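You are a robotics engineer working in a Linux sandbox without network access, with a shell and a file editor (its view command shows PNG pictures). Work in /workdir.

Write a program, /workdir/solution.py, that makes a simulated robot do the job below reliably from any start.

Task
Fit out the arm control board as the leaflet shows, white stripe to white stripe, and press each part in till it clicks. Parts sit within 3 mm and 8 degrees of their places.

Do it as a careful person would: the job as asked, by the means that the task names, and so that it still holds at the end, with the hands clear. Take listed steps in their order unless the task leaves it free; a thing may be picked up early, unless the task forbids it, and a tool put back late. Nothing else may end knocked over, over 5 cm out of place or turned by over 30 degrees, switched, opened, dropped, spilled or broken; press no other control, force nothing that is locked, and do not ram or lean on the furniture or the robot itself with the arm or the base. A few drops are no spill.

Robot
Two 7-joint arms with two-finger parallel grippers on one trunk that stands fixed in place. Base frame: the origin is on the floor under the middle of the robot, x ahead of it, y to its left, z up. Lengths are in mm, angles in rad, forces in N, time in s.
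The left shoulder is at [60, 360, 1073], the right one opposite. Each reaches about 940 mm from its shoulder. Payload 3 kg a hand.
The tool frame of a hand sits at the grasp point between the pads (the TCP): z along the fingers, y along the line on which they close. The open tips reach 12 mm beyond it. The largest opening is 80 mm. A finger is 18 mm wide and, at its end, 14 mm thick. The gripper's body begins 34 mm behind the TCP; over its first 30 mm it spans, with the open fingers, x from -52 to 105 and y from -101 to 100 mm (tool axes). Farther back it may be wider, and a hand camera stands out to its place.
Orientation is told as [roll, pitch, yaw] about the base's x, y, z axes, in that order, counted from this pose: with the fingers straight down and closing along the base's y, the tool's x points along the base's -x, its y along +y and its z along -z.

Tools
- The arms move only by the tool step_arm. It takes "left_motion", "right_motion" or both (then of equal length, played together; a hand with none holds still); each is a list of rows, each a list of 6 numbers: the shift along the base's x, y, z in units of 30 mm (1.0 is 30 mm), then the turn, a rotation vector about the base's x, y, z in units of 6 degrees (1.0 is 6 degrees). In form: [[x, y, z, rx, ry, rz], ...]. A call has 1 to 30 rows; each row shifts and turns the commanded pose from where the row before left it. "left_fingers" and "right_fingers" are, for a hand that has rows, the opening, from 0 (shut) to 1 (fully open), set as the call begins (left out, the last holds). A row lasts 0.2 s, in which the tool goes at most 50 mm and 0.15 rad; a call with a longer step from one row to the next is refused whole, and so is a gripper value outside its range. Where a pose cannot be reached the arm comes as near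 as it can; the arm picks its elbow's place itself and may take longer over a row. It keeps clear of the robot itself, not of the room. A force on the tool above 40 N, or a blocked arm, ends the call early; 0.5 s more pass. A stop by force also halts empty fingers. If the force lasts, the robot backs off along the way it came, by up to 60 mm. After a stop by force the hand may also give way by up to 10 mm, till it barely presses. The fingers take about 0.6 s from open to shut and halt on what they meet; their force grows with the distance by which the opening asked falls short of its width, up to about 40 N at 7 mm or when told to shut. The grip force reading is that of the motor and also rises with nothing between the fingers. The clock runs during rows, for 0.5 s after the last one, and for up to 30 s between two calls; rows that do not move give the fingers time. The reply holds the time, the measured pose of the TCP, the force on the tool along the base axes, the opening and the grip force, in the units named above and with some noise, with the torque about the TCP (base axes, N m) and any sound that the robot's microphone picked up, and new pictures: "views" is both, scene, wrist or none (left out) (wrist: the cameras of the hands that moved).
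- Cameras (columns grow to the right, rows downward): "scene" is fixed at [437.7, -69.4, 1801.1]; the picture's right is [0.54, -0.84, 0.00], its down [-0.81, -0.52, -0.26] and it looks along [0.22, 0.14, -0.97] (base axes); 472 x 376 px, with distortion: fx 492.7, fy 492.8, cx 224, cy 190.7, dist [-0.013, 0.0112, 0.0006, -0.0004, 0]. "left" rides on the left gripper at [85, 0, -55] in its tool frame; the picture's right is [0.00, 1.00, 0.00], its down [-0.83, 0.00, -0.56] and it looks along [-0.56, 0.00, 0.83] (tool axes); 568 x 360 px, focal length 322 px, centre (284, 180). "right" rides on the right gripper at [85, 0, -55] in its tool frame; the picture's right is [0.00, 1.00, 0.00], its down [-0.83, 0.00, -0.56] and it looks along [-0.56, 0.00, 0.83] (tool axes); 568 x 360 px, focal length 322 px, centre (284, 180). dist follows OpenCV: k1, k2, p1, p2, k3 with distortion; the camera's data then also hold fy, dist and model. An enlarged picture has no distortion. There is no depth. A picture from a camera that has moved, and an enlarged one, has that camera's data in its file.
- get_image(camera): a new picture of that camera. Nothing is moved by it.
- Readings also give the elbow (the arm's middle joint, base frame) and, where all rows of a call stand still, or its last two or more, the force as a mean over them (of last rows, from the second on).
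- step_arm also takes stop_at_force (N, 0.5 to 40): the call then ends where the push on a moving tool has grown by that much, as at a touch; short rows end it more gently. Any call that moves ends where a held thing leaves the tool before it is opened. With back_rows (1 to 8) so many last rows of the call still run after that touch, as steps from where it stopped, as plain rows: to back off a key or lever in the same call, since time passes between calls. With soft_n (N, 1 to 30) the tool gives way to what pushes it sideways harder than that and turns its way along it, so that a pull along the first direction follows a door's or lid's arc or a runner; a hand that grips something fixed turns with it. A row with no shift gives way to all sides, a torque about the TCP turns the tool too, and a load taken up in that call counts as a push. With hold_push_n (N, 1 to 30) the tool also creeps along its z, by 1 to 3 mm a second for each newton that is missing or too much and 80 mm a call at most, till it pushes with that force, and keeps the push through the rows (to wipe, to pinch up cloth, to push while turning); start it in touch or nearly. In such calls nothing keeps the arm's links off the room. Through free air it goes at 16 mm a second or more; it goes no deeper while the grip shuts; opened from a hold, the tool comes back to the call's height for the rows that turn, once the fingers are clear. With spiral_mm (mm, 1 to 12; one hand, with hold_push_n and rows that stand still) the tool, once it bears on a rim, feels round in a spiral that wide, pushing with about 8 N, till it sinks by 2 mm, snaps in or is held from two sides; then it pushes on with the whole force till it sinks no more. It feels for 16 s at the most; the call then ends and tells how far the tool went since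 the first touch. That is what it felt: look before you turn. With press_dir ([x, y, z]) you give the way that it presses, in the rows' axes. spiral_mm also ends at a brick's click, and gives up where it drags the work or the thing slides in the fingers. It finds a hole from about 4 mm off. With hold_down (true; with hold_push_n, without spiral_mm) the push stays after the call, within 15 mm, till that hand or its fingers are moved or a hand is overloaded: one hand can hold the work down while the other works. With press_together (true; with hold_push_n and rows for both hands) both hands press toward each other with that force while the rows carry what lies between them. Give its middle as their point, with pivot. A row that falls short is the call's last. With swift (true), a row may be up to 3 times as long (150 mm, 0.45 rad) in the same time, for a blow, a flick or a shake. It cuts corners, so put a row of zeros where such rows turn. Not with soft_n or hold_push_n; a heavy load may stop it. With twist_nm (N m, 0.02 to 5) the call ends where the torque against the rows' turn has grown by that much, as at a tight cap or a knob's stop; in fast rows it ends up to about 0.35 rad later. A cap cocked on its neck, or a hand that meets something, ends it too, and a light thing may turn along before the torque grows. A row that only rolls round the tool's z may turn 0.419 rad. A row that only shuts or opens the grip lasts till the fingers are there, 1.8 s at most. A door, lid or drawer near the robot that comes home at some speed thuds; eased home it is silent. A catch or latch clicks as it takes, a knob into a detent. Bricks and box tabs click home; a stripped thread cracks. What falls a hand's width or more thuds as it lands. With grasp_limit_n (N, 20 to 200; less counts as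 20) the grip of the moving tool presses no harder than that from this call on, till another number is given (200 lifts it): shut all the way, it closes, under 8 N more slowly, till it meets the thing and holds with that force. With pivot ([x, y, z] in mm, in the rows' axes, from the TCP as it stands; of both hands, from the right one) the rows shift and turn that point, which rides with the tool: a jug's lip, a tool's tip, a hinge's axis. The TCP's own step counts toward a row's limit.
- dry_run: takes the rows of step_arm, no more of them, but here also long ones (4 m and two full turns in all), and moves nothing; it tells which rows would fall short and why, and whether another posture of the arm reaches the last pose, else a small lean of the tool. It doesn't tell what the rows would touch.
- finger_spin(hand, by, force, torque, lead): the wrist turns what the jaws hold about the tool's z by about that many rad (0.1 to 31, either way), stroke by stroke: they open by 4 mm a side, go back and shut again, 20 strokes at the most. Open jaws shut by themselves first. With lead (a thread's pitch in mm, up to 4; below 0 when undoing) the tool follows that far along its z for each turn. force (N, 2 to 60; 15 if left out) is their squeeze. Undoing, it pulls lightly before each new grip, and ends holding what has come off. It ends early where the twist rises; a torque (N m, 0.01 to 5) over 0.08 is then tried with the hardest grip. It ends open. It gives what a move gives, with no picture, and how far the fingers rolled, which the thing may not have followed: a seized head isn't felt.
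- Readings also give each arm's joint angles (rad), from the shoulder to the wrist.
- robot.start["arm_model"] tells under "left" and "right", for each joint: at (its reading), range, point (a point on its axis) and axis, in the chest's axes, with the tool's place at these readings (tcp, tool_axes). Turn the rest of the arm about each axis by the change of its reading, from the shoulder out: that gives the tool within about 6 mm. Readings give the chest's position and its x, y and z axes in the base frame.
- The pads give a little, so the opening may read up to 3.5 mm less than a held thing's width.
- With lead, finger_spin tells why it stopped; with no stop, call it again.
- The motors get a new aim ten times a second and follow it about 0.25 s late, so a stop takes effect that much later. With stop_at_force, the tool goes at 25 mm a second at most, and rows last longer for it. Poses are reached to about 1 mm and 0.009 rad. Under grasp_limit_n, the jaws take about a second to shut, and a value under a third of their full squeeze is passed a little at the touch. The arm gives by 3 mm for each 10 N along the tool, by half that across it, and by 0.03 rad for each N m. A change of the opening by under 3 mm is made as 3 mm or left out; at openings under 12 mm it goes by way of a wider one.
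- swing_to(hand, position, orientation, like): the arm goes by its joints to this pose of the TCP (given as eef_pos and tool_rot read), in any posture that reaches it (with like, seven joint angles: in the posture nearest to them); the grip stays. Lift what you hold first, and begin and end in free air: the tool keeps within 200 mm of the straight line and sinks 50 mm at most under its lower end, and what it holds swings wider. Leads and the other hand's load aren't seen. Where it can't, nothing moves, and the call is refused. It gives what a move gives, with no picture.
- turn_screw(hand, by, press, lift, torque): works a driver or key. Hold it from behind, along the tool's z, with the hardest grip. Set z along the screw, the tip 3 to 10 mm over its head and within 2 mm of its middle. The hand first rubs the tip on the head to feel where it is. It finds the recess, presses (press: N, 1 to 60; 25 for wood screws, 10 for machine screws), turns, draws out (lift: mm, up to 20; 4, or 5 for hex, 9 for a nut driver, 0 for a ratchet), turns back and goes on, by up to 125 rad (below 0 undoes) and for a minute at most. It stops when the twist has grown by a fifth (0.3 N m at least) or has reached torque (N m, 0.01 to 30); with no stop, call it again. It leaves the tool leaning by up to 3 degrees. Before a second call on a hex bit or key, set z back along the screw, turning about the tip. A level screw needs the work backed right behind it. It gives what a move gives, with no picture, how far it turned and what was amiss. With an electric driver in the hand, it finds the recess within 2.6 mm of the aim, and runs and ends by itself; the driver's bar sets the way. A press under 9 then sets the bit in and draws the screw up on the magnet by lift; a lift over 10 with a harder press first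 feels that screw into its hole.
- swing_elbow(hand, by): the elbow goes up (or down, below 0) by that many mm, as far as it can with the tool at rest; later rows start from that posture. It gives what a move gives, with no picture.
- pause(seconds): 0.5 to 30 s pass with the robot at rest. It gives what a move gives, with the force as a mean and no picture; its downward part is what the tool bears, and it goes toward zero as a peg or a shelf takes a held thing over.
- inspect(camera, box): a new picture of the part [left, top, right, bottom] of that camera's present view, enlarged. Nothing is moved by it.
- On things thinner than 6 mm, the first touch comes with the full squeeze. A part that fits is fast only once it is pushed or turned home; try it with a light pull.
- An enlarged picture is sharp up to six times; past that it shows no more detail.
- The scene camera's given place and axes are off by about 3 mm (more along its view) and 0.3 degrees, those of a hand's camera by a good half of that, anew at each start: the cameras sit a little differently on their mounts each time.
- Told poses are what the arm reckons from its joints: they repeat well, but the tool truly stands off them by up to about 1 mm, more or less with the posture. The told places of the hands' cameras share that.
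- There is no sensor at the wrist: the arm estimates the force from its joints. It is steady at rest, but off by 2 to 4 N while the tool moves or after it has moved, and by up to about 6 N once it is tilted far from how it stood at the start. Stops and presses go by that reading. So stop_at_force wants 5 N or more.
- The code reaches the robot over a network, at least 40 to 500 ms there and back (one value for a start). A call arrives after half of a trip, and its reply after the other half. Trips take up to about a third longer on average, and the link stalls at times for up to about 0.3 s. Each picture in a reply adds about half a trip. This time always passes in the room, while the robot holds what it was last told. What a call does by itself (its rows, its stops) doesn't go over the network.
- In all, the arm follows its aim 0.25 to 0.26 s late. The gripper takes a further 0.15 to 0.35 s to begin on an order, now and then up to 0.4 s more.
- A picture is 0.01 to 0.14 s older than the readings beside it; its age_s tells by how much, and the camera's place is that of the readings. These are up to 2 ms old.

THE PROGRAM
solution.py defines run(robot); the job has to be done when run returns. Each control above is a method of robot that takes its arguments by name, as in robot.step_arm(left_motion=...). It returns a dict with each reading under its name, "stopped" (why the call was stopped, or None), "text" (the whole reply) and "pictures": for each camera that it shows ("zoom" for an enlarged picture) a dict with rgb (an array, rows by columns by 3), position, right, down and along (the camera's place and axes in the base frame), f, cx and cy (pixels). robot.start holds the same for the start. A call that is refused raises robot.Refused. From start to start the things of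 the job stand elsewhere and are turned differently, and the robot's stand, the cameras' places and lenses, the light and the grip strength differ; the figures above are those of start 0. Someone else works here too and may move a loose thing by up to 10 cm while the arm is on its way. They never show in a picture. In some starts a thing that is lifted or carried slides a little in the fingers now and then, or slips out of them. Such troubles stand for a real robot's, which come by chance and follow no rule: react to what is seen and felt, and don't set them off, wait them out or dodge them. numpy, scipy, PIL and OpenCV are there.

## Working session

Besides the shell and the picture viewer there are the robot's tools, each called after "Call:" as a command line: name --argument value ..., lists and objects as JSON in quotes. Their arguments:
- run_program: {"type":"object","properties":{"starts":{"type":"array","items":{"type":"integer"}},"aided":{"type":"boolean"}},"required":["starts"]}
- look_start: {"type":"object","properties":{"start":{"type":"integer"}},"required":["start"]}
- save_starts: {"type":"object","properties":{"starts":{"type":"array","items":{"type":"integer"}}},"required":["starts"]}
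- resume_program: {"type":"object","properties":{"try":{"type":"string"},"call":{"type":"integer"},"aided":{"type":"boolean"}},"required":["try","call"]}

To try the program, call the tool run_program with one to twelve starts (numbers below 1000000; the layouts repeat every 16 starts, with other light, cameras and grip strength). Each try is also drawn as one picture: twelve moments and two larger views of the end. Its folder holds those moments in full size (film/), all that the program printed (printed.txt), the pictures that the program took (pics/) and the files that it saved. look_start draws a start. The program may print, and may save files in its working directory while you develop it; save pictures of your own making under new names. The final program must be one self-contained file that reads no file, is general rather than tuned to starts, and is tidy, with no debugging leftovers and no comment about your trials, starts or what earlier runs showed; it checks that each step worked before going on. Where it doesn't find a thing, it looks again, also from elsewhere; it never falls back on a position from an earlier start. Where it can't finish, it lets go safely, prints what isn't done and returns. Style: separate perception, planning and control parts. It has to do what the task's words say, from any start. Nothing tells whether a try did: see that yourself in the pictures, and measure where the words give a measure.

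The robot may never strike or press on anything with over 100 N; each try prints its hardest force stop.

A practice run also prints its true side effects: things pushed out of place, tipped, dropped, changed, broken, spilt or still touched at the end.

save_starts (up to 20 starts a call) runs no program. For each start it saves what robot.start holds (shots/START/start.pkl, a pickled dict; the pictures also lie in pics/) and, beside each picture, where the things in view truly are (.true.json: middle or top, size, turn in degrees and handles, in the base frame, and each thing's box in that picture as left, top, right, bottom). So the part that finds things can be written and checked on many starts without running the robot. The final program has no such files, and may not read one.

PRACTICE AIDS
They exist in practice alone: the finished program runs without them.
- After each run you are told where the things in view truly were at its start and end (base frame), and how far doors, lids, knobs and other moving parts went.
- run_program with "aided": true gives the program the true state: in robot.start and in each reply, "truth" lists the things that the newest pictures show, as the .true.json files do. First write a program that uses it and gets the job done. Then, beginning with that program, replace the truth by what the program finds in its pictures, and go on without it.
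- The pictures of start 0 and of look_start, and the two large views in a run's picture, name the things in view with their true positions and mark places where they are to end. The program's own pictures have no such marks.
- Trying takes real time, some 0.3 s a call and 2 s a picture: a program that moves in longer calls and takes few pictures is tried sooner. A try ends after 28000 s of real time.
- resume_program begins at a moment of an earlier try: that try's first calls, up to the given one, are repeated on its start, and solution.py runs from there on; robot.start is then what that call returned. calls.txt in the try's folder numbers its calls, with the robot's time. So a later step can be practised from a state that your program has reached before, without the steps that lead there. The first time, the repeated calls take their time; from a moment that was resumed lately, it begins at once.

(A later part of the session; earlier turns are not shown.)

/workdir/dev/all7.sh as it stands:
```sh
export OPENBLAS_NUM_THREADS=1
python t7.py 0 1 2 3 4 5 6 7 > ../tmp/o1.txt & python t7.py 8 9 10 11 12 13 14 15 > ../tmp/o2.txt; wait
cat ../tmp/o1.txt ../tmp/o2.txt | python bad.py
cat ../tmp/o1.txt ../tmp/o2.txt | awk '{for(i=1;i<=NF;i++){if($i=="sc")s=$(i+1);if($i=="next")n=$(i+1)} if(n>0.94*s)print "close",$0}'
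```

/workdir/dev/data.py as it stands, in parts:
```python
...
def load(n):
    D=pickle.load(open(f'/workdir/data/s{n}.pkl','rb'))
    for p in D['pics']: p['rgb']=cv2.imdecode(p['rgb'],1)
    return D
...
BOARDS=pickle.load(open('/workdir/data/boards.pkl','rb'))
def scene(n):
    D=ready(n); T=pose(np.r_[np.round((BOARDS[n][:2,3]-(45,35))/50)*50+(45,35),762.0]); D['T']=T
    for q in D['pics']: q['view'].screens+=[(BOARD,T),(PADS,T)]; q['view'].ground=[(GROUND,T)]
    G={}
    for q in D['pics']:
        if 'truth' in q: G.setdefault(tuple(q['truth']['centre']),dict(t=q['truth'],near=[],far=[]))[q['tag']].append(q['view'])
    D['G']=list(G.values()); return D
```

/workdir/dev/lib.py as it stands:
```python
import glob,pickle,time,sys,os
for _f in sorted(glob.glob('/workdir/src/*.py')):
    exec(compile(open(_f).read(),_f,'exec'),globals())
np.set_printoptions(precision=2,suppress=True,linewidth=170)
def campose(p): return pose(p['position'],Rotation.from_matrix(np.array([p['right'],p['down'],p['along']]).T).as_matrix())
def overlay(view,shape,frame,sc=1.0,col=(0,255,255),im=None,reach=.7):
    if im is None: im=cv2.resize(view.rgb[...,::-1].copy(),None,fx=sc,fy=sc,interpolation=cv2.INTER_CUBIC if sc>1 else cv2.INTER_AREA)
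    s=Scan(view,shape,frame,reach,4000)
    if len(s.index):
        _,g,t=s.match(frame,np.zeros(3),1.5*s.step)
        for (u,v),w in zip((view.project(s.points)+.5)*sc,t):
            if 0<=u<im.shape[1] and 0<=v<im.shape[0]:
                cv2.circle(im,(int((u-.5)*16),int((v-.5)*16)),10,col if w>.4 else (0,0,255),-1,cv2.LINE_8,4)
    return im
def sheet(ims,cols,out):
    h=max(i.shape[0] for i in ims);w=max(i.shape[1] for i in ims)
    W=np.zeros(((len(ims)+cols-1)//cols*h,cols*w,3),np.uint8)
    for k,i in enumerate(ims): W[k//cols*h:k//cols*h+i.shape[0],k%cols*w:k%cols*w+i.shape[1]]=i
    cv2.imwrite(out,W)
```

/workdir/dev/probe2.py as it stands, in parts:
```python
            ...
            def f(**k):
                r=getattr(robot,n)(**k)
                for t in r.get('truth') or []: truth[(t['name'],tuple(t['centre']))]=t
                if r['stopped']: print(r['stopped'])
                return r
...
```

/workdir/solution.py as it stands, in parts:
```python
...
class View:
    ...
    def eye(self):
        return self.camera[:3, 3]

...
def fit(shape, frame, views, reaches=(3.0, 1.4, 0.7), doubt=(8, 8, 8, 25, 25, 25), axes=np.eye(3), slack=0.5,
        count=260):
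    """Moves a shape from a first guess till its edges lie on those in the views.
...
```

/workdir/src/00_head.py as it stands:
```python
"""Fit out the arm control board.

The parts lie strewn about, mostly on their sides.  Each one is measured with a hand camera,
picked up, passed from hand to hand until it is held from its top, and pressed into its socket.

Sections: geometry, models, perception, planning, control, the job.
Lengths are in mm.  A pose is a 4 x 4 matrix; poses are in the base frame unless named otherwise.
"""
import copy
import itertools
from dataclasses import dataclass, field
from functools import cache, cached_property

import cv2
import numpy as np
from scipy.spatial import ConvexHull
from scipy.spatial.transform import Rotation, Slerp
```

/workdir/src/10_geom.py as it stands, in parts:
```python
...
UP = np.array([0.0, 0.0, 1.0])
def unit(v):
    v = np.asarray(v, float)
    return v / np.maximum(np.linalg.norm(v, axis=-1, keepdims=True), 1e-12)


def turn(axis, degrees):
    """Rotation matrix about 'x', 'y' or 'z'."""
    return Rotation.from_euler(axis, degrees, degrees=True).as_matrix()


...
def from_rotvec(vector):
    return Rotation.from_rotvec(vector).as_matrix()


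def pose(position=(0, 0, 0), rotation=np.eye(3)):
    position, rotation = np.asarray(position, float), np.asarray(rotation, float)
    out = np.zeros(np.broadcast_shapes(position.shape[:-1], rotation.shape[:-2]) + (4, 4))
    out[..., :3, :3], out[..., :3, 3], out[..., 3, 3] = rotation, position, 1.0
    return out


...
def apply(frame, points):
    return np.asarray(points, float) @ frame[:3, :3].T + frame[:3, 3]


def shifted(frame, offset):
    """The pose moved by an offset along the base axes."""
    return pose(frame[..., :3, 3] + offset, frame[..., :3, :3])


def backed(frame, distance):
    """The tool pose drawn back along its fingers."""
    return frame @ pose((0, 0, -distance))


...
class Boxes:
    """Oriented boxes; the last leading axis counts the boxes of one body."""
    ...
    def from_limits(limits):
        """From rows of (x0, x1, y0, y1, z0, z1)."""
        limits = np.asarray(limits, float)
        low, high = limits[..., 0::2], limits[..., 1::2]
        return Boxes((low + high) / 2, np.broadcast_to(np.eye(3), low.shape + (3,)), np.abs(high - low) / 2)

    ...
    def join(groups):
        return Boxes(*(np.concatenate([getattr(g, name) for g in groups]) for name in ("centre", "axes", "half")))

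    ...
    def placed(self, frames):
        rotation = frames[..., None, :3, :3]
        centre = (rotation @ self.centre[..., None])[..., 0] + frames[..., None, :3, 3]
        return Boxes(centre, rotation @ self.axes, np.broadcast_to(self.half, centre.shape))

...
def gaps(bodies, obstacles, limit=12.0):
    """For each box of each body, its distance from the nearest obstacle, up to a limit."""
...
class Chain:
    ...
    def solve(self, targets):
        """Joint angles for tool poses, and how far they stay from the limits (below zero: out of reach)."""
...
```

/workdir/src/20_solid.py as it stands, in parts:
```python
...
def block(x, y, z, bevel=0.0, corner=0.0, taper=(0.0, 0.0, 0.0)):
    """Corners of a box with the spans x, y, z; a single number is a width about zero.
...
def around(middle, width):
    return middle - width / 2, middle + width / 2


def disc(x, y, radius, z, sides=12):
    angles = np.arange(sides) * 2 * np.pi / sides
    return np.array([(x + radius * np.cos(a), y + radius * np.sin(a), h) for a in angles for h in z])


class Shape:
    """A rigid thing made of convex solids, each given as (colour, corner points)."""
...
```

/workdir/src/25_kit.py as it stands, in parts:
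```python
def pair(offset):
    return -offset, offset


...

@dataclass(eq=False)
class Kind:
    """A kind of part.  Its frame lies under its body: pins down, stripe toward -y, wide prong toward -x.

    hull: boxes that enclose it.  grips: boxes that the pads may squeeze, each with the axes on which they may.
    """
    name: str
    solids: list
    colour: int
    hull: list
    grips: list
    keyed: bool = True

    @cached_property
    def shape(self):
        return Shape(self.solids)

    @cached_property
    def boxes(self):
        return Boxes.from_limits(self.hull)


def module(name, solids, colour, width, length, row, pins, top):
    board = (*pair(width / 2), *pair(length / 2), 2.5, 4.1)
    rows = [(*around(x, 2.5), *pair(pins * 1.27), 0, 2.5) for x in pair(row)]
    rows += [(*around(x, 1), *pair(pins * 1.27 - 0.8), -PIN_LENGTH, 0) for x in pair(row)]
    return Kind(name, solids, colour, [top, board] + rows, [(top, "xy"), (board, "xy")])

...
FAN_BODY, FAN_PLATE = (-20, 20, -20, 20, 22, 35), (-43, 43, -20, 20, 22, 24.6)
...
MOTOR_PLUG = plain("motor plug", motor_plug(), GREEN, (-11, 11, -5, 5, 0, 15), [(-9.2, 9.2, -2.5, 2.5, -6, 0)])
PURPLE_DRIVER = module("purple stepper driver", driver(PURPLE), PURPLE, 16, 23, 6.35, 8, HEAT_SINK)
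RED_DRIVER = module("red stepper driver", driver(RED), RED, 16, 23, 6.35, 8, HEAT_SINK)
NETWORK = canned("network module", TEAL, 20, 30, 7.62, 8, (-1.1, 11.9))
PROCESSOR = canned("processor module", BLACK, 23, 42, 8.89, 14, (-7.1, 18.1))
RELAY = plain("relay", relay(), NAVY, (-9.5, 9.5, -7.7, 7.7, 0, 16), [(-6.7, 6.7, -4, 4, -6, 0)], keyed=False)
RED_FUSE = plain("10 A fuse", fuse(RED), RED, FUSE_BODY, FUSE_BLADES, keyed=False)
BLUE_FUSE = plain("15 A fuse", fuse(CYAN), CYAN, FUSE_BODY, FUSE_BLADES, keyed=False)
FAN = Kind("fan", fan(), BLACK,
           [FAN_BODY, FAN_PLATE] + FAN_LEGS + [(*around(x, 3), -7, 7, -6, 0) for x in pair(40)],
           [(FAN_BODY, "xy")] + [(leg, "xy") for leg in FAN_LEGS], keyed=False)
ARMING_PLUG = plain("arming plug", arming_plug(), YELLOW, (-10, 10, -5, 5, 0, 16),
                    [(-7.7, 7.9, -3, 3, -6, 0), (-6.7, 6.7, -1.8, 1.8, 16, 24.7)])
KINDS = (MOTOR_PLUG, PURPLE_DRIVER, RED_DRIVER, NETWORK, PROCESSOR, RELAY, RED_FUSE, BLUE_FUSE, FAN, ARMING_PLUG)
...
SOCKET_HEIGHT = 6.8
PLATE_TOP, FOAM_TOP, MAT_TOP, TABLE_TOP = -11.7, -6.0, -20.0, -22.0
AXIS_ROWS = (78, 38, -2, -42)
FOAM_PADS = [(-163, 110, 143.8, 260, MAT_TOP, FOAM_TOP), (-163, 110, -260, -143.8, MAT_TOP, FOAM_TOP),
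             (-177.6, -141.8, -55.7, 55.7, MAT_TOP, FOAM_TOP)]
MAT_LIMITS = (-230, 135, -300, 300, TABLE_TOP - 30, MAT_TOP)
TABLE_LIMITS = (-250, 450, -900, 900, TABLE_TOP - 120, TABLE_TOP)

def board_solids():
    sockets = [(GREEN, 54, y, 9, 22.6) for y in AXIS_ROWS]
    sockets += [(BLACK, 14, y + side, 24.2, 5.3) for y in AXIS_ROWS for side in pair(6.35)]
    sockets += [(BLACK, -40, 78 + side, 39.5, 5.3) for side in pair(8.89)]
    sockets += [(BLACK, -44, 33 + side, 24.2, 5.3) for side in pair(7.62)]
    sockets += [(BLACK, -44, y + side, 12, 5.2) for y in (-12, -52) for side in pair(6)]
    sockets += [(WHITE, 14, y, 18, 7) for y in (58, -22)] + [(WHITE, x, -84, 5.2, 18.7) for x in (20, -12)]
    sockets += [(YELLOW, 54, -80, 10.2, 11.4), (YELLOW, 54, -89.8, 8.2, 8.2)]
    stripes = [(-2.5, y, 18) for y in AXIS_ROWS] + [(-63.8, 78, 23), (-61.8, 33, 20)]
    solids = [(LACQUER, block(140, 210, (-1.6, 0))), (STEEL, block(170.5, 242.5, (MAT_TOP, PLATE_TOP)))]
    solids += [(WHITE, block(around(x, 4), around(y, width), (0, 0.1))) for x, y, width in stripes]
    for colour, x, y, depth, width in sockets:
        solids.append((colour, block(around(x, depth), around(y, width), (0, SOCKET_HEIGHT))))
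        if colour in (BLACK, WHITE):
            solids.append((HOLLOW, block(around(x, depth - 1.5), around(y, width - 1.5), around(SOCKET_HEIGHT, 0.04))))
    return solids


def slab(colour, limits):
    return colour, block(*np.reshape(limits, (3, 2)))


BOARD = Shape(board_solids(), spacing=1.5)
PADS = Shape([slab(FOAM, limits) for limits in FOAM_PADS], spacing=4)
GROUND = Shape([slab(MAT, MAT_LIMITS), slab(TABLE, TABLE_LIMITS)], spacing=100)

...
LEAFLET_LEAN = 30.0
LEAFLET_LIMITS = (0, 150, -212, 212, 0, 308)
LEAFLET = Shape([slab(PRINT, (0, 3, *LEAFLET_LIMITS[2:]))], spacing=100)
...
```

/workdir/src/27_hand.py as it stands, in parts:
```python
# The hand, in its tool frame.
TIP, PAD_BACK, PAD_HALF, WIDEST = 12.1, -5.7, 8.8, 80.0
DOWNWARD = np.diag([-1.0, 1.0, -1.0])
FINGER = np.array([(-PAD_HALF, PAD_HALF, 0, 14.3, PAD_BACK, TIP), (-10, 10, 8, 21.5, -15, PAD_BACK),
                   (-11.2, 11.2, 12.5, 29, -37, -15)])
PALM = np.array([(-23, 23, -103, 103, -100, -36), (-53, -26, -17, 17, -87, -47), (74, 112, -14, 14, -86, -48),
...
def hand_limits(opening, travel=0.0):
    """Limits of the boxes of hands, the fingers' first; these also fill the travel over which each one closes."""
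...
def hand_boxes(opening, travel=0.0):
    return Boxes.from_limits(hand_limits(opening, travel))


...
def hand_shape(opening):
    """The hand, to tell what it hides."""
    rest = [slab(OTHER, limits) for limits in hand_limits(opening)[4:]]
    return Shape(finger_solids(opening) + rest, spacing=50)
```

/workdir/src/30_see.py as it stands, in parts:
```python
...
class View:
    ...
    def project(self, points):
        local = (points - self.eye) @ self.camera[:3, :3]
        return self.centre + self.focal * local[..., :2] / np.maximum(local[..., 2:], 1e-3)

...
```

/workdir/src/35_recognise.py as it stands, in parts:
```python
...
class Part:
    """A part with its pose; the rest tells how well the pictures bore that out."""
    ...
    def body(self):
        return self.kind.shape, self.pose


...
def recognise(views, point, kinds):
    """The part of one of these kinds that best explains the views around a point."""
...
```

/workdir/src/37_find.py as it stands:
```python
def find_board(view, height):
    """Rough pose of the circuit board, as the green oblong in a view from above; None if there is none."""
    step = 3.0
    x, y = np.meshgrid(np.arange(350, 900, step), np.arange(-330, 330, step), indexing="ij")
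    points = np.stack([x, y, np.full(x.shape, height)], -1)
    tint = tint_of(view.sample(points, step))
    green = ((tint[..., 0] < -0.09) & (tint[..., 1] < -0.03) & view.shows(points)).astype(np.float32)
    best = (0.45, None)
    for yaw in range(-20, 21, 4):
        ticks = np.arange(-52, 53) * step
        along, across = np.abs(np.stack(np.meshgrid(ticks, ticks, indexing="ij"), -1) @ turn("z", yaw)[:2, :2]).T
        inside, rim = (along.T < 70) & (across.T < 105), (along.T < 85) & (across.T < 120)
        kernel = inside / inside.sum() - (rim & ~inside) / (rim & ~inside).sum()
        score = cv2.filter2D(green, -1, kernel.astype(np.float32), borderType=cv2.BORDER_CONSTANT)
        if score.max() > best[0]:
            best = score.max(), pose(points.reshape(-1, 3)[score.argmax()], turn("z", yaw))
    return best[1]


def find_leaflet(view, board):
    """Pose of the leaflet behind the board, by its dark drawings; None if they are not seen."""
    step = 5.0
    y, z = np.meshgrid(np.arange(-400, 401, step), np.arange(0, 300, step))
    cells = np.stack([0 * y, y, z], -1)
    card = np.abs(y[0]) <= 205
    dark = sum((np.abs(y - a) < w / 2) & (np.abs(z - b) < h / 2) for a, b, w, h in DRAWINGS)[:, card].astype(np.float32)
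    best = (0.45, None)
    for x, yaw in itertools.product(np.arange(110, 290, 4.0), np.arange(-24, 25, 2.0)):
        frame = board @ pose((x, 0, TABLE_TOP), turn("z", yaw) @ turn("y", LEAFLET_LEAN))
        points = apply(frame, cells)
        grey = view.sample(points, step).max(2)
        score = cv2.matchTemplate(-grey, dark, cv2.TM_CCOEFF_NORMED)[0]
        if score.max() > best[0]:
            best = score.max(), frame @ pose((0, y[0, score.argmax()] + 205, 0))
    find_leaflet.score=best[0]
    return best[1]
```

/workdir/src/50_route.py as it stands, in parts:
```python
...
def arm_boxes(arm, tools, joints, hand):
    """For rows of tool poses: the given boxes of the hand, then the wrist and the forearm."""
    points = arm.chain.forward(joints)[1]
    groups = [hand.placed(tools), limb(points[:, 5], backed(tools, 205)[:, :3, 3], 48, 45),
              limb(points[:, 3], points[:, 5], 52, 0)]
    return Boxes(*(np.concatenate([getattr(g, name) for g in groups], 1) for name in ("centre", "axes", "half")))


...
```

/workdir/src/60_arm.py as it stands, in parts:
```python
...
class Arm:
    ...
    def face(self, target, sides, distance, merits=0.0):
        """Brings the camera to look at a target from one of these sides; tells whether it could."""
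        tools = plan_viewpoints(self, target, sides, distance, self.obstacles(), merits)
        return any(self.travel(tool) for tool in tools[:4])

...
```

```bash
cd /workdir && python - <<'E'
s=open('src/37_find.py').read()
s=s.replace("    best = (0.45, None)\n    for x, yaw","    best = (0.33, None)\n    for x, yaw").replace("    find_leaflet.score=best[0]\n","")
open('src/37_find.py','w').write(s)
s=open('src/25_kit.py').read()
s=s.replace("GROUND = Shape([slab(MAT, MAT_LIMITS), slab(TABLE, TABLE_LIMITS)], spacing=100)","STUD = PRINT, disc(114, -280, 7, (MAT_TOP, MAT_TOP + 2))\nGROUND = Shape([slab(MAT, MAT_LIMITS), slab(TABLE, TABLE_LIMITS), STUD], spacing=100)")
a=s.index('def board_solids'); b=s.index('def slab')
s=s[:a]+'''def sockets():
    """Colour and limits of each socket."""
    rows = [(GREEN, 54, y, 9, 22.6) for y in AXIS_ROWS]
    rows += [(BLACK, 14, y + side, 24.2, 5.3) for y in AXIS_ROWS for side in pair(6.35)]
    rows += [(BLACK, -40, 78 + side, 39.5, 5.3) for side in pair(8.89)]
    rows += [(BLACK, -44, 33 + side, 24.2, 5.3) for side in pair(7.62)]
    rows += [(BLACK, -44, y + side, 12, 5.2) for y in (-12, -52) for side in pair(6)]
    rows += [(WHITE, 14, y, 18, 7) for y in (58, -22)] + [(WHITE, x, -84, 5.2, 18.7) for x in (20, -12)]
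    rows += [(YELLOW, 54, -80, 10.2, 11.4), (YELLOW, 54, -89.8, 8.2, 8.2)]
    return [(colour, (*around(x, depth), *around(y, width), 0, SOCKET_HEIGHT)) for colour, x, y, depth, width in rows]


def board_solids():
    stripes = [(-2.5, y, 18) for y in AXIS_ROWS] + [(-63.8, 78, 23), (-61.8, 33, 20)]
    solids = [slab(LACQUER, CIRCUIT_LIMITS), slab(STEEL, PLATE_LIMITS)]
    solids += [(WHITE, block(around(x, 4), around(y, width), (0, 0.1))) for x, y, width in stripes]
    for colour, limits in sockets():
        solids.append(slab(colour, limits))
        if colour in (BLACK, WHITE):
            solids.append(slab(HOLLOW, np.add(limits, (0.75, -0.75, 0.75, -0.75, SOCKET_HEIGHT - 0.1, 0.02))))
    return solids


'''+s[b:]
s=s.replace("MAT_LIMITS = (","CIRCUIT_LIMITS = (-70, 70, -105, 105, -1.6, 0)\nPLATE_LIMITS = (-85.3, 85.3, -121.2, 121.2, MAT_TOP, PLATE_TOP)\nMAT_LIMITS = (",1)
s=s.replace('[(FAN_BODY, "xy")]','[(FAN_BODY, "xyz")]')
s+='''

@dataclass(eq=False)
class Seat:
    kind: Kind
    x: float
    y: float

    def poses(self, board):
        """The poses in which the part sits rightly."""
        return board @ pose((self.x, self.y, SOCKET_HEIGHT), turn("z", [-90] if self.kind.keyed else [-90, 90]))

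    def __str__(self):
        return f"{self.kind.name} at ({self.x}, {self.y}) on the board"


# The leaflet's steps, in their order.
STEPS = (
    [Seat(MOTOR_PLUG, 54, y) for y in AXIS_ROWS],
    [Seat(kind, 14, y) for kind, y in zip((PURPLE_DRIVER, PURPLE_DRIVER, RED_DRIVER, PURPLE_DRIVER), AXIS_ROWS)],
    [Seat(PROCESSOR, -40, 78), Seat(NETWORK, -44, 33)],
    [Seat(RELAY, -44, -12), Seat(RELAY, -44, -52)],
    [Seat(RED_FUSE, 20, -84), Seat(BLUE_FUSE, -12, -84)],
    [Seat(FAN, 14, 18)],
    [Seat(ARMING_PLUG, 54, -84)],
)
'''
open('src/25_kit.py','w').write(s)
s=open('src/27_hand.py').read()
s=s.replace('''FINGER = np.array([(-PAD_HALF, PAD_HALF, 0, 14.3, PAD_BACK, TIP), (-10, 10, 8, 21.5, -15, PAD_BACK),
                   (-11.2, 11.2, 12.5, 29, -37, -15)])''','''FINGER = np.array([(-6.6, 6.6, 0, 14.3, 10, TIP), (-PAD_HALF, PAD_HALF, 0, 14.3, PAD_BACK, 10),
                   (-10, 10, 8, 21.5, -15, PAD_BACK), (-11.2, 11.2, 12.5, 29, -37, -15)])''').replace("hand_limits(opening)[4:]","hand_limits(opening)[6:]").replace("= 12.1, -5.7","= 12.0, -5.7")
open('src/27_hand.py','w').write(s)
E
cat > src/40_bench.py <<'E'


@dataclass
class Bench:
    """What is known of the work place."""
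    board: np.ndarray = None
    leaflet: np.ndarray = None
    loose: list = field(default_factory=list)
    fitted: list = field(default_factory=list)

    def fixtures(self):
        if self.board is None:
            return Boxes.from_limits([(250, 1500, -900, 900, 0, 850), (680, 1500, -900, 900, 0, 1020)])
        neighbours = [(-250, 450, side * 425, side * 900, MAT_TOP, 60) for side in (-1, 1)]
        limits = [TABLE_LIMITS, MAT_LIMITS, PLATE_LIMITS, np.add(CIRCUIT_LIMITS, (0, 0, 0, 0, PLATE_TOP, 0.5)),
                  (430, 900, -900, 900, -100, 900), *FOAM_PADS, *neighbours, *(limits for _, limits in sockets())]
        if self.leaflet is None:
            frame = self.board @ pose((130, 0, TABLE_TOP), turn("y", LEAFLET_LEAN))
            leaflet = Boxes.from_limits([np.multiply(LEAFLET_LIMITS, (1, 1, 1.8, 1.8, 1, 1))]).placed(frame)
        else:
            leaflet = Boxes.from_limits([np.add(LEAFLET_LIMITS, (-4, 0, -6, 6, 0, 6))]).placed(self.leaflet)
        return Boxes.join([Boxes.from_limits(limits).placed(self.board), leaflet])

    def parts(self, without=()):
        return [part for part in self.loose + self.fitted if part not in without]

    def obstacles(self, without=()):
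        return Boxes.join([self.fixtures()] + [part.boxes for part in self.parts(without)])

    def screens(self):
        """The fixed things that stand up from the table."""
        known = ((BOARD, self.board), (PADS, self.board), (LEAFLET, self.leaflet))
        return [body for body in known if body[1] is not None]

    def ground(self):
        return [] if self.board is None else [(GROUND, self.board)]

    def bodies(self, without=()):
        return [part.body for part in self.parts(without)]
E
cat > src/55_grasp.py <<'E'


PLAY, GIVE, LEAST_OPENING = 2.0, 2.0, 12.5
STANDOFF = 45.0


@dataclass
class Grasps:
    """Rows of grasps.

    tools: the hand's pose in the frame of the part.  family: shared by grasps that differ by a shift alone.
    area: what each pad bears on.  lever: how far that lies beside the axis along which the part is pressed home.
    """
    tools: np.ndarray
    width: np.ndarray
    family: np.ndarray
    area: np.ndarray
    lever: np.ndarray
    cost: np.ndarray
    number: np.ndarray

    def __getitem__(self, index):
        return Grasps(*(column[index] for column in vars(self).values()))

    def __len__(self):
        return len(self.width)

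    def charged(self, cost):
        """The grasps at a higher cost, cheapest first, without those that cost too much."""
        total = self.cost + cost
        order = np.argsort(total, kind="stable")
        return replace(self, cost=total)[order[total[order] < 50]]

    def hands(self, play=PLAY):
        """The boxes that the hand fills while it closes from some play on each side."""
        opening = np.maximum(self.width + 2 * play, LEAST_OPENING)
        return hand_boxes(opening, (opening - self.width) / 2).placed(self.tools)


def pad_points():
    """Points on a pad's face, as (x, z), with the area that each stands for; two grooves cross the face."""
    x, z = (a.ravel() for a in np.meshgrid(np.arange(-8.25, 8.3, 1.1), np.arange(-5.1, 11.5, 1.1)))
    area = 1.21 * np.where((np.abs(x) < 3) | (np.abs(z - 3) < 3), 0.4, 1.0) * (np.abs(x) + z < 17.8)
    return np.column_stack([x, z]), area


@cache
def grasps_of(kind):
    """All grasps in which the pads squeeze two opposite faces of a part and touch nothing else of it."""
    points, areas = pad_points()
    found = []
    faces = [(Boxes.from_limits(box), "xyz".index(name)) for box, names in kind.grips for name in names]
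    for (box, axis), angle in itertools.product(faces, range(0, 360, 15)):
        closing = np.eye(3)[axis]
        along = from_rotvec(np.radians(angle) * closing) @ np.roll(closing, 1)
        axes = np.column_stack([np.cross(closing, along), closing, along])
        step = (1.0 if angle % 90 == 0 else 1.5) * (2 if kind is FAN else 1)
        wide, _, deep = box.half @ np.abs(axes)
        sideways = np.arange(0, wide + 6.5, step)
        depths = deep - 0.45 - TIP - step * np.arange(-8 // step, 2 * deep / step)
        offsets = np.array(list(itertools.product(np.r_[-sideways[:0:-1], sideways], depths)))
        spots = (offsets[:, None] + points) @ axes[:, ::2].T
        bearing = np.clip(np.where(closing, 9, box.half - np.abs(spots)).min(2) + 0.5, 0, 1) * areas
        area = bearing.sum(1)
        middle = box.centre + (bearing[..., None] * spots).sum(1) / np.maximum(area, 1e-6)[:, None]
        lever = np.linalg.norm(middle[:, :2] * (1, 1) if axis < 2 else np.full((len(area), 1), 99.0), axis=1)
        tools, width = pose(box.centre + offsets @ axes[:, ::2].T, axes), 2 * box.half[axis]
        hand = Boxes.from_limits(hand_limits(width + 12.4, 6) + (-0.8, 0.8, 0, 0, -30, 0.6))
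        good = area > 7
        good[good] = gaps(hand.placed(tools[good]), kind.boxes, 1).min(1) > 0
        for roll in (0, 180):
            same = np.ones(good.sum())
            found.append((tools[good] @ pose(rotation=turn("z", roll)), width * same, len(found) * same,
                          area[good], lever[good], 0 * same))
    columns = [np.concatenate(column) for column in zip(*found)]
    return Grasps(*columns, np.arange(len(columns[0])))


def tightness(gap, scale):
    """Cost of passing things at a gap; none from 2.5 times the scale on."""
    return np.where(gap > 0.15 * scale, (scale / np.maximum(gap, 1e-3) - 0.4).clip(0), np.inf)


def crowding(hands, obstacles):
    """Cost of hands among obstacles.  The fingertips may come down very near what lies below them."""
    cost = np.full(len(hands.centre), np.inf)
    obstacles = obstacles.near(hands.centre[:, 0].mean(0), 330) if len(cost) else obstacles
    free = np.flatnonzero(gaps(hands[:, :4], obstacles, 1).min(1, initial=1) > 0.2)
    raised = hands[free]
    raised.centre[:, :4] += 3 * UP
    gap = gaps(raised, obstacles, 10)
    cost[free] = tightness(gap[:, :8].min(1, initial=9), 1.25) + tightness(gap[:, 8:].min(1, initial=99) - 1.5, 3.3)
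    return cost


def strain(arm, tools, obstacles):
    """Cost of reaching these poses and of backing off from them."""
    ends = np.concatenate([tools, shifted(backed(tools, 25), 25 * UP)])
    joints, room = arm.chain.solve(ends)
    clear = gaps(arm_boxes(arm, ends, joints, hand_boxes(20)[:0]), obstacles, 20).min(1)
    room = np.where(clear > 12, room, -1).reshape(2, -1).min(0)
    return np.where(room > 0.04, 4 * (0.3 - room).clip(0), np.inf)


def by_family(grasps, judge):
    """A cost judged on the first grasp of each family alone."""
    if not len(grasps):
        return np.zeros(0)
    _, first, member = np.unique(grasps.family, return_index=True, return_inverse=True)
    return judge(grasps[first])[member]


def lean(tools):
    """How far the fingers point away from straight down, in degrees."""
    return np.degrees(np.arccos(np.clip(-tools[..., 2, 2], -1, 1)))


def picking_grasps(arm, part, obstacles):
    """The grasps by which an arm can pick a part up."""
    grasps = grasps_of(part.kind)
    tilt = lean(part.pose @ grasps.tools)
    grasps = grasps.charged(np.where(tilt < 62, 0.5 * (tilt / 40) ** 2 + 22 / grasps.area, np.inf))
    grasps = grasps.charged(by_family(grasps, lambda some: strain(arm, part.pose @ some.tools, obstacles)))
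    return grasps.charged(crowding(replace(grasps, tools=part.pose @ grasps.tools).hands(), obstacles))


def pressing_grasps(arm, grasps, seat_poses, obstacles):
    """Those of the grasps with which an arm can press a part into its seat, and the seat's pose for each."""
    tilt = lean(grasps.tools)
    grasps = grasps.charged(np.where(tilt < 47, (tilt / 30) ** 2 + 50 / grasps.area + (grasps.lever / 4) ** 2, np.inf))
    grasps = grasps[grasps.cost < 7]
    costs = []
    for frame in seat_poses:
        cost = by_family(grasps, lambda some: strain(arm, frame @ some.tools, obstacles))
        near = np.isfinite(cost)
        cost[near] += crowding(replace(grasps, tools=frame @ grasps.tools)[near].hands(2.5), obstacles)
        costs.append(cost)
    return grasps.charged(np.min(costs, 0))


def plan_station(giver, taker, give, take, bench):
    """A pose of the part at which both arms can hold it with these grasps, and its cost; None if there is none."""
    across = unit(take.tools[:3, 2] - give.tools[:3, 2])
    above = unit(-take.tools[:3, 2] - give.tools[:3, 2] + 1e-3 * (give.tools[:3, 0] + give.tools[:3, 1]))
    above = unit(above - across * (above @ across))
    level = np.array([giver.sign * np.cross(across, above), giver.sign * across, above])
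    angles = list(itertools.product((0, -25, 25, -50, 50), (0, -20, 20), range(0, 360, 20)))
    rotations = Rotation.from_euler("ZXY", angles, degrees=True).as_matrix() @ level
    rotations = rotations[np.maximum(lean(rotations @ give.tools[:3, :3]), lean(rotations @ take.tools[:3, :3])) < 102]
    obstacles = bench.obstacles()
    hands = [hand_boxes(grasp.width + 12) for grasp in (give, take)]
    for height in (110, 150, 200):
        places = apply(bench.board, [(-110, 0, height), (-30, 0, height)])
        places[:, 1] *= 0.3
        frames = pose(places[:, None], rotations).reshape(-1, 4, 4)
        for grasp, hand in zip((give, take), hands):
            frames = frames[gaps(hand.placed(frames @ grasp.tools), obstacles, 20).min(1, initial=20) > 16]
        cost, arms = np.zeros(len(frames)), []
        for arm, grasp, hand in zip((giver, taker), (give, take), hands):
            if not len(frames):
                break
            tools = np.concatenate([frames @ grasp.tools, backed(frames @ grasp.tools, STANDOFF)])
            joints, room = arm.chain.solve(tools)
            arms.append(arm_boxes(arm, tools[:len(frames)], joints[:len(frames)], hand))
            clear = gaps(arms[-1][:, -2:], obstacles, 20).min(1) > 18
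            room = room.reshape(2, -1).min(0)
            away = np.abs(joints[:len(frames)] - arm.chain.REST).sum(1)
            cost += np.where(clear & (room > 0.1), 3 * (0.4 - room).clip(0) + 0.05 * away, np.inf)
        for index in np.argsort(cost)[:12]:
            ours, theirs = (boxes[index] for boxes in arms)
            if cost[index] < 9 and min(gaps(ours[-2:], theirs, 30).min(), gaps(theirs[-2:], ours, 30).min()) > 20:
                return frames[index], cost[index] + (height - 110) / 200
    return None


@dataclass
class Pass:
    """A hand-over: the two grasps, and the pose of the part meanwhile."""
    give: Grasps
    take: Grasps
    station: np.ndarray
    cost: float


def meeting_cost(holding, takes):
    """Cost of the nearness of one hand, given as boxes in the part's frame, to the hands of other grasps."""
    gap = gaps(takes.hands(3.0), holding, 8)
    return tightness(gap[:, :8].min(1, initial=9), 1.3) + tightness(gap[:, 8:].min(1, initial=9), 2.0)


def thinned(grasps, count):
    """At most so many of the grasps of each family, spread over the cheapest of each sideways offset or depth."""
    local = np.round((grasps.tools[:, None, :3, 3] @ grasps.tools[:, :3, :3])[:, 0, ::2], 1)
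    keep = np.zeros(len(grasps), bool)
    for column in local.T:
        keep[np.unique(np.column_stack([grasps.family, column]), axis=0, return_index=True)[1]] = True
    return grasps[keep][:count]


def plan_pass(giver, taker, gives, takes, bench, ceiling=12.0):
    """The cheapest hand-over from one of these grasps to one of those; None if none stays below the ceiling."""
    takes, pairs, best = thinned(takes, 400), [], ceiling
    for give in thinned(gives, 500):
        rivals = takes[give.cost + takes.cost < min(best + 0.8, ceiling)]
        if not len(rivals):
            break
        rivals = rivals[rivals.tools[:, :3, 2] @ give.tools[:3, 2] < 0.3]
        holding = hand_boxes(give.width + 6, 3 + GIVE / 2).placed(give.tools)
        rivals = rivals.charged(give.cost + meeting_cost(holding, rivals))
        for index in np.unique(rivals.family, return_index=True)[1]:
            pairs.append((rivals.cost[index], give, rivals[index]))
            best = min(best, rivals.cost[index])
    plan, tried = None, set()
    for cost, give, take in sorted(pairs, key=lambda entry: entry[0]):
        if cost + 0.3 > (plan.cost if plan else ceiling) or len(tried) > 7:
            break
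        if (give.family, take.family) not in tried:
            tried.add((give.family, take.family))
            station = plan_station(giver, taker, give, take, bench)
            if station and (plan is None or cost + station[1] < plan.cost):
                plan = Pass(give, take, station[0], cost + station[1])
    return plan
E
sed -i 's/from dataclasses import dataclass, field/from dataclasses import dataclass, field, replace/' src/00_head.py
cd dev; bash all7.sh | grep -v close; cat > t11.py <<'E'
from fake import *
from data import BOARDS
K={k.name:k for k in KINDS}
t0=time.time(); print([len(grasps_of(k)) for k in KINDS],time.time()-t0)
def bench_of(n):
    T=pose(np.r_[np.round((BOARDS[n][:2,3]-(45,35))/50)*50+(45,35),762.0])
    loose=[Part(K[a],b) for a,b in pickle.load(open(f'../data/poses{n}.pkl','rb'))]
    fans=[p for p in loose if p.kind is FAN]
    if len(fans)>1: loose.remove(fans[0])
    return Bench(T,T@pose((168,0,TABLE_TOP),turn('y',30)),loose)
if __name__=='__main__':
 for n in map(int,sys.argv[1:]):
  B=bench_of(n); L,R=arms(n,B)
  for seat in sum(STEPS,[]):
    t0=time.time(); c=[p for p in B.loose if p.kind is seat.kind]
    if not c: continue
    part=c[0]; ob=B.obstacles([part]); s=''
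    picks={a:picking_grasps(a,part,ob) for a in(L,R)}; pr={a:pressing_grasps(a,grasps_of(part.kind),seat.poses(B.board),ob) for a in(L,R)}
    t1=time.time(); f=lambda g:f'{g.cost[0]:.1f}' if len(g) else '-'
    for a in(L,R):
        both,i,j=np.intersect1d(picks[a].number,pr[a].number,return_indices=True)
        d=(picks[a].cost[i]+pr[a].cost[j]).min(initial=99); p=plan_pass(a,a.other,picks[a],pr[a.other],B)
        s+=f' | pick {f(picks[a])} press {f(pr[a])} dir {d:.1f} pass '+(f'{p.cost:.1f} A{p.give.area:.0f}/{p.take.area:.0f} z{p.station[2,3]:.0f}' if p else '-')
    print(n,part.kind.name[:9].ljust(9),f'{np.degrees(np.arccos(part.pose[2,2])):3.0f}',s,f't {t1-t0:.1f} {time.time()-t1:.1f}',flush=True)
    B.loose.remove(part); B.fitted.append(Part(part.kind,seat.poses(B.board)[0]))
E
OPENBLAS_NUM_THREADS=1 python t11.py 0
```

```text
1 8 stepper driv purple stepper [-1.15  1.17 -2.92] sc 4026 next 3683 sup 0.68 like 0.83 tilt 97/97 t 1.3
10 8 stepper driv purple stepper [-1.47  0.11 -3.18] sc 2849 next 2664 sup 0.61 like 0.69 tilt 101/102 t 1.8
14 3 blade fuse   fan            [35.99 22.2  18.25] sc 14290 next 12083 sup 0.73 like 0.90 tilt 180/90 t 0.7
14 7 stepper driv purple stepper [-0.06 -1.87 -2.82] sc 3582 next 3204 sup 0.62 like 0.84 tilt 99/97 t 1.9
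256 4 [0.04579365 0.10015873 0.07543651] [0.59506216 0.63128615 0.73984246]
[38384, 23380, 23380, 22640, 29452, 41812, 29504, 29504, 21630, 38456] 13.528194665908813Traceback (most recent call last):
  File "/workdir/dev/t11.py", line 22, in <module>
    d=(picks[a].cost[i]+pr[a].cost[j]).min(initial=99); p=plan_pass(a,a.other,picks[a],pr[a.other],B)
                                                          ~~~~~~~~~^^^^^^^^^^^^^^^^^^^^^^^^^^^^^^^^^^
  File "/workdir/src/55_grasp.py", line 209, in plan_pass
    rivals = rivals.charged(give.cost + meeting_cost(holding, rivals))
                                        ~~~~~~~~~~~~^^^^^^^^^^^^^^^^^
  File "/workdir/src/55_grasp.py", line 187, in meeting_cost
    gap = gaps(takes.hands(3.0), holding, 8)
               ~~~~~~~~~~~^^^^^
  File "/workdir/src/55_grasp.py", line 37, in hands
    return hand_boxes(opening, (opening - self.width) / 2).placed(self.tools)
           ~~~~~~~~~~^^^^^^^^^^^^^^^^^^^^^^^^^^^^^^^^^^^^^
  File "/workdir/src/27_hand.py", line 23, in hand_boxes
    return Boxes.from_limits(hand_limits(opening, travel))
                             ~~~~~~~~~~~^^^^^^^^^^^^^^^^^
  File "/workdir/src/27_hand.py", line 18, in hand_limits
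    both = np.stack([fingers, mirrored], -2).reshape(opening.shape + (-1, 6))
ValueError: cannot reshape array of size 0 into shape (0,newaxis,6)
```

```bash
cd /workdir && sed -i 's/reshape(opening.shape + (-1, 6))/reshape(opening.shape + (8, 6))/' src/27_hand.py && cd dev && export OPENBLAS_NUM_THREADS=1 && (python t11.py 0 > ../tmp/o1.txt 2>&1 &  python - <<'E'
from data import *
for n,k in((1,8),(10,8)):
    D=scene(n); g=D['G'][k]; c=np.array(g['t']['centre'])
    p=recognise(g['near'],np.r_[c[:2],752],[PURPLE_DRIVER])
    print([(round(s),(apply(T,k.shape.middle)-c).round(1).tolist()) for s,k,T in recognise.rough[:2]])
    print([(round(q.score),(q.middle-c).round(1).tolist()) for q in recognise.parts])
    for v in g['near']+g['far']:
        f=fit(p.kind.shape,shifted(p.pose,c-p.middle),[v],doubt=(.01,.01,.01,.01,.01,.01),slack=2); print(f.shifts,round(f.support,2),unit(c-v.eye))
E
wait; cat ../tmp/o1.txt)
```

```text
[(2046, [0.7, -1.3, 1.5]), (2040, [-0.5, 0.2, -1.2])]
[(3181, [0.3, -1.1, 0.8]), (3565, [-0.9, 1.0, -1.5]), (2955, [-0.6, -0.0, -3.1]), (2808, [1.0, -2.6, -0.3]), (3858, [-1.0, 1.2, -1.6]), (4049, [-1.2, 1.2, -2.9]), (-728, [-0.4, 0.4, -1.1]), (-557, [-0.6, -0.2, -1.0]), (3093, [-1.3, 1.3, -3.0]), (3097, [-2.3, 3.5, -2.8]), (4060, [-1.2, 1.2, -3.0]), (3930, [-1.1, 1.5, -0.8]), (4016, [-1.2, 1.2, -3.0]), (4024, [-1.2, 1.2, -3.0]), (3979, [-1.2, 1.2, -3.1]), (4041, [-1.2, 1.2, -3.0]), (-761, [-1.7, 1.4, -4.4]), (-629, [-0.6, -0.2, -1.4]), (3088, [-1.3, 1.3, -3.0]), (3120, [-2.3, 3.5, -2.8]), (3848, [-1.2, 1.3, -3.4]), (3830, [-1.1, 1.5, -1.3]), (4037, [-1.2, 1.2, -3.1]), (4046, [-1.2, 1.2, -2.9]), (4040, [-1.2, 1.2, -3.0])]
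[[-0.77  1.08 -1.4 ]] 0.74 [-0.12  0.12 -0.99]
[[-0.69  0.4  -1.51]] 0.63 [-0.4   0.41 -0.82]
[[-1.06  1.29 -1.44]] 0.67 [-0.36  0.04 -0.93]
[(1498, [-1.8, 0.0, -3.5]), (1459, [-1.4, -0.3, -0.5])]
[(2779, [-1.5, 0.1, -3.2]), (2572, [-1.0, -0.5, 0.4]), (1971, [-3.9, -0.4, -3.8]), (1812, [0.4, -0.3, 1.2]), (2545, [-0.5, -0.3, -0.1]), (2829, [-1.5, 0.1, -3.0]), (-255, [-0.7, 0.6, -3.4]), (-252, [-3.2, 1.1, -6.9]), (2730, [-1.0, -0.5, 0.3]), (2756, [-1.5, 0.2, -3.4]), (2834, [-1.5, 0.1, -3.1]), (2771, [-1.2, -0.2, -1.4]), (2748, [-1.5, 0.2, -3.6]), (2843, [-1.5, 0.1, -3.2]), (2802, [-1.5, 0.1, -3.1])]
[[-1.09 -0.34  0.28]] 0.69 [-0.13  0.14 -0.98]
[[-0.54  0.06 -1.96]] 0.54 [-0.58  0.01 -0.81]
[[-1.08  1.22 -0.65]] 0.38 [-0.15 -0.3  -0.94]
[38384, 23380, 23380, 22640, 29452, 41812, 29504, 29504, 21630, 38456] 13.618123769760132
0 motor plu  89  | pick 0.4 press 0.3 dir 99.0 pass 4.3 A27/40 z872 | pick 0.4 press 1.6 dir 99.0 pass 3.7 A27/40 z872 t 1.1 2.4
0 motor plu  89  | pick - press 0.3 dir 99.0 pass - | pick - press 1.0 dir 99.0 pass - t 0.9 0.0
0 motor plu  90  | pick 0.4 press 0.3 dir 99.0 pass 2.1 A27/96 z872 | pick - press 0.7 dir 99.0 pass - t 1.1 0.9
0 motor plu  89  | pick 0.3 press 0.3 dir 99.0 pass 1.9 A40/75 z872 | pick 0.3 press 0.3 dir 99.0 pass 1.9 A40/75 z872 t 1.4 3.2
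0 purple st  97  | pick 0.7 press 0.8 dir 99.0 pass 3.7 A10/70 z872 | pick 0.7 press 1.1 dir 99.0 pass 3.3 A23/45 z872 t 0.7 1.0
0 purple st  97  | pick 0.4 press 0.8 dir 99.0 pass 2.6 A18/59 z872 | pick 0.4 press 0.8 dir 99.0 pass 2.6 A18/59 z872 t 1.0 4.5
0 red stepp  97  | pick - press 0.8 dir 99.0 pass - | pick - press 0.8 dir 99.0 pass - t 0.9 0.0
0 purple st  98  | pick 0.4 press 0.8 dir 99.0 pass 3.0 A15/59 z872 | pick - press 0.8 dir 99.0 pass - t 0.9 1.9
0 processor   0  | pick 0.4 press 1.1 dir 1.5 pass - | pick 0.4 press 1.1 dir 1.5 pass - t 1.5 0.5
0 network m   1  | pick 0.7 press 2.2 dir 5.2 pass - | pick 0.5 press 2.2 dir 3.2 pass - t 0.8 0.4
0 relay     123  | pick 0.2 press 0.3 dir 99.0 pass 1.6 A34/89 z872 | pick 0.2 press 0.3 dir 99.0 pass 1.6 A34/89 z872 t 4.9 7.9
0 relay      90  | pick 0.2 press 0.3 dir 99.0 pass 1.3 A58/75 z872 | pick 0.2 press 0.3 dir 99.0 pass 1.3 A58/75 z872 t 3.9 5.6
0 10 A fuse  90  | pick - press 0.4 dir 99.0 pass - | pick - press 0.4 dir 99.0 pass - t 1.4 0.0
0 15 A fuse  90  | pick 0.9 press 0.4 dir 99.0 pass 2.9 A18/68 z872 | pick 0.9 press 0.4 dir 99.0 pass 3.1 A18/68 z872 t 1.5 1.7
0 fan         1  | pick 0.2 press 0.4 dir 0.5 pass 3.4 A35/134 z872 | pick 0.3 press 0.4 dir 1.4 pass 4.5 A29/67 z872 t 0.5 1.0
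0 arming pl  82  | pick - press 1.0 dir 99.0 pass - | pick 0.3 press 0.3 dir 99.0 pass 2.9 A26/37 z872 t 0.9 0.6
```

```bash
cd /workdir/dev && export OPENBLAS_NUM_THREADS=1 && cat > t12.py <<'E'
from t11 import *
from data import *
ims=[]
for n in map(int,sys.argv[2:]):
    B=bench_of(n); L,R=arms(n,B); D=None
    for k,part in enumerate(B.loose):
        ob=B.obstacles([part]); c=[min(picking_grasps(a,part,ob).cost,default=99) for a in((L,R) if part.middle[1]>0 else (R,L))[:1]]
        if min(c)>2.5:
            c2=min(picking_grasps(L if part.middle[1]>0 else R,part,B.fixtures()).cost,default=99)
            D=D or scene(n); g=min(D['G'],key=lambda g:np.linalg.norm(g['t']['centre']-part.middle)); v=g['near'][0]
            u,w=v.project(part.middle).astype(int); im=cv2.resize(cv2.getRectSubPix(v.rgb[...,::-1].copy(),(330,330),(int(u),int(w))),(170,170),interpolation=cv2.INTER_AREA)
            cv2.putText(im,f'{n}:{k} {min(c):.1f} {c2:.1f}',(3,14),0,.5,(255,255,255)); ims.append(im)
pickle.dump(ims,open(f'../tmp/{sys.argv[1]}.pkl','wb'))
E
python t12.py x1 0 1 2 3 4 5 6 7 & python t12.py x2 8 9 10 11 12 13 14 15; wait; python -c "
from lib import *
ims=pickle.load(open('../tmp/x1.pkl','rb'))+pickle.load(open('../tmp/x2.pkl','rb')); print(len(ims)); sheet(ims,10,'../tmp/a.png')"
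```

```text
[38384, 23380, 23380, 22640, 29452, 41812, 29504, 29504, 21630, 38456] 10.99095892906189
[38384, 23380, 23380, 22640, 29452, 41812, 29504, 29504, 21630, 38456] 11.098358392715454
37
```

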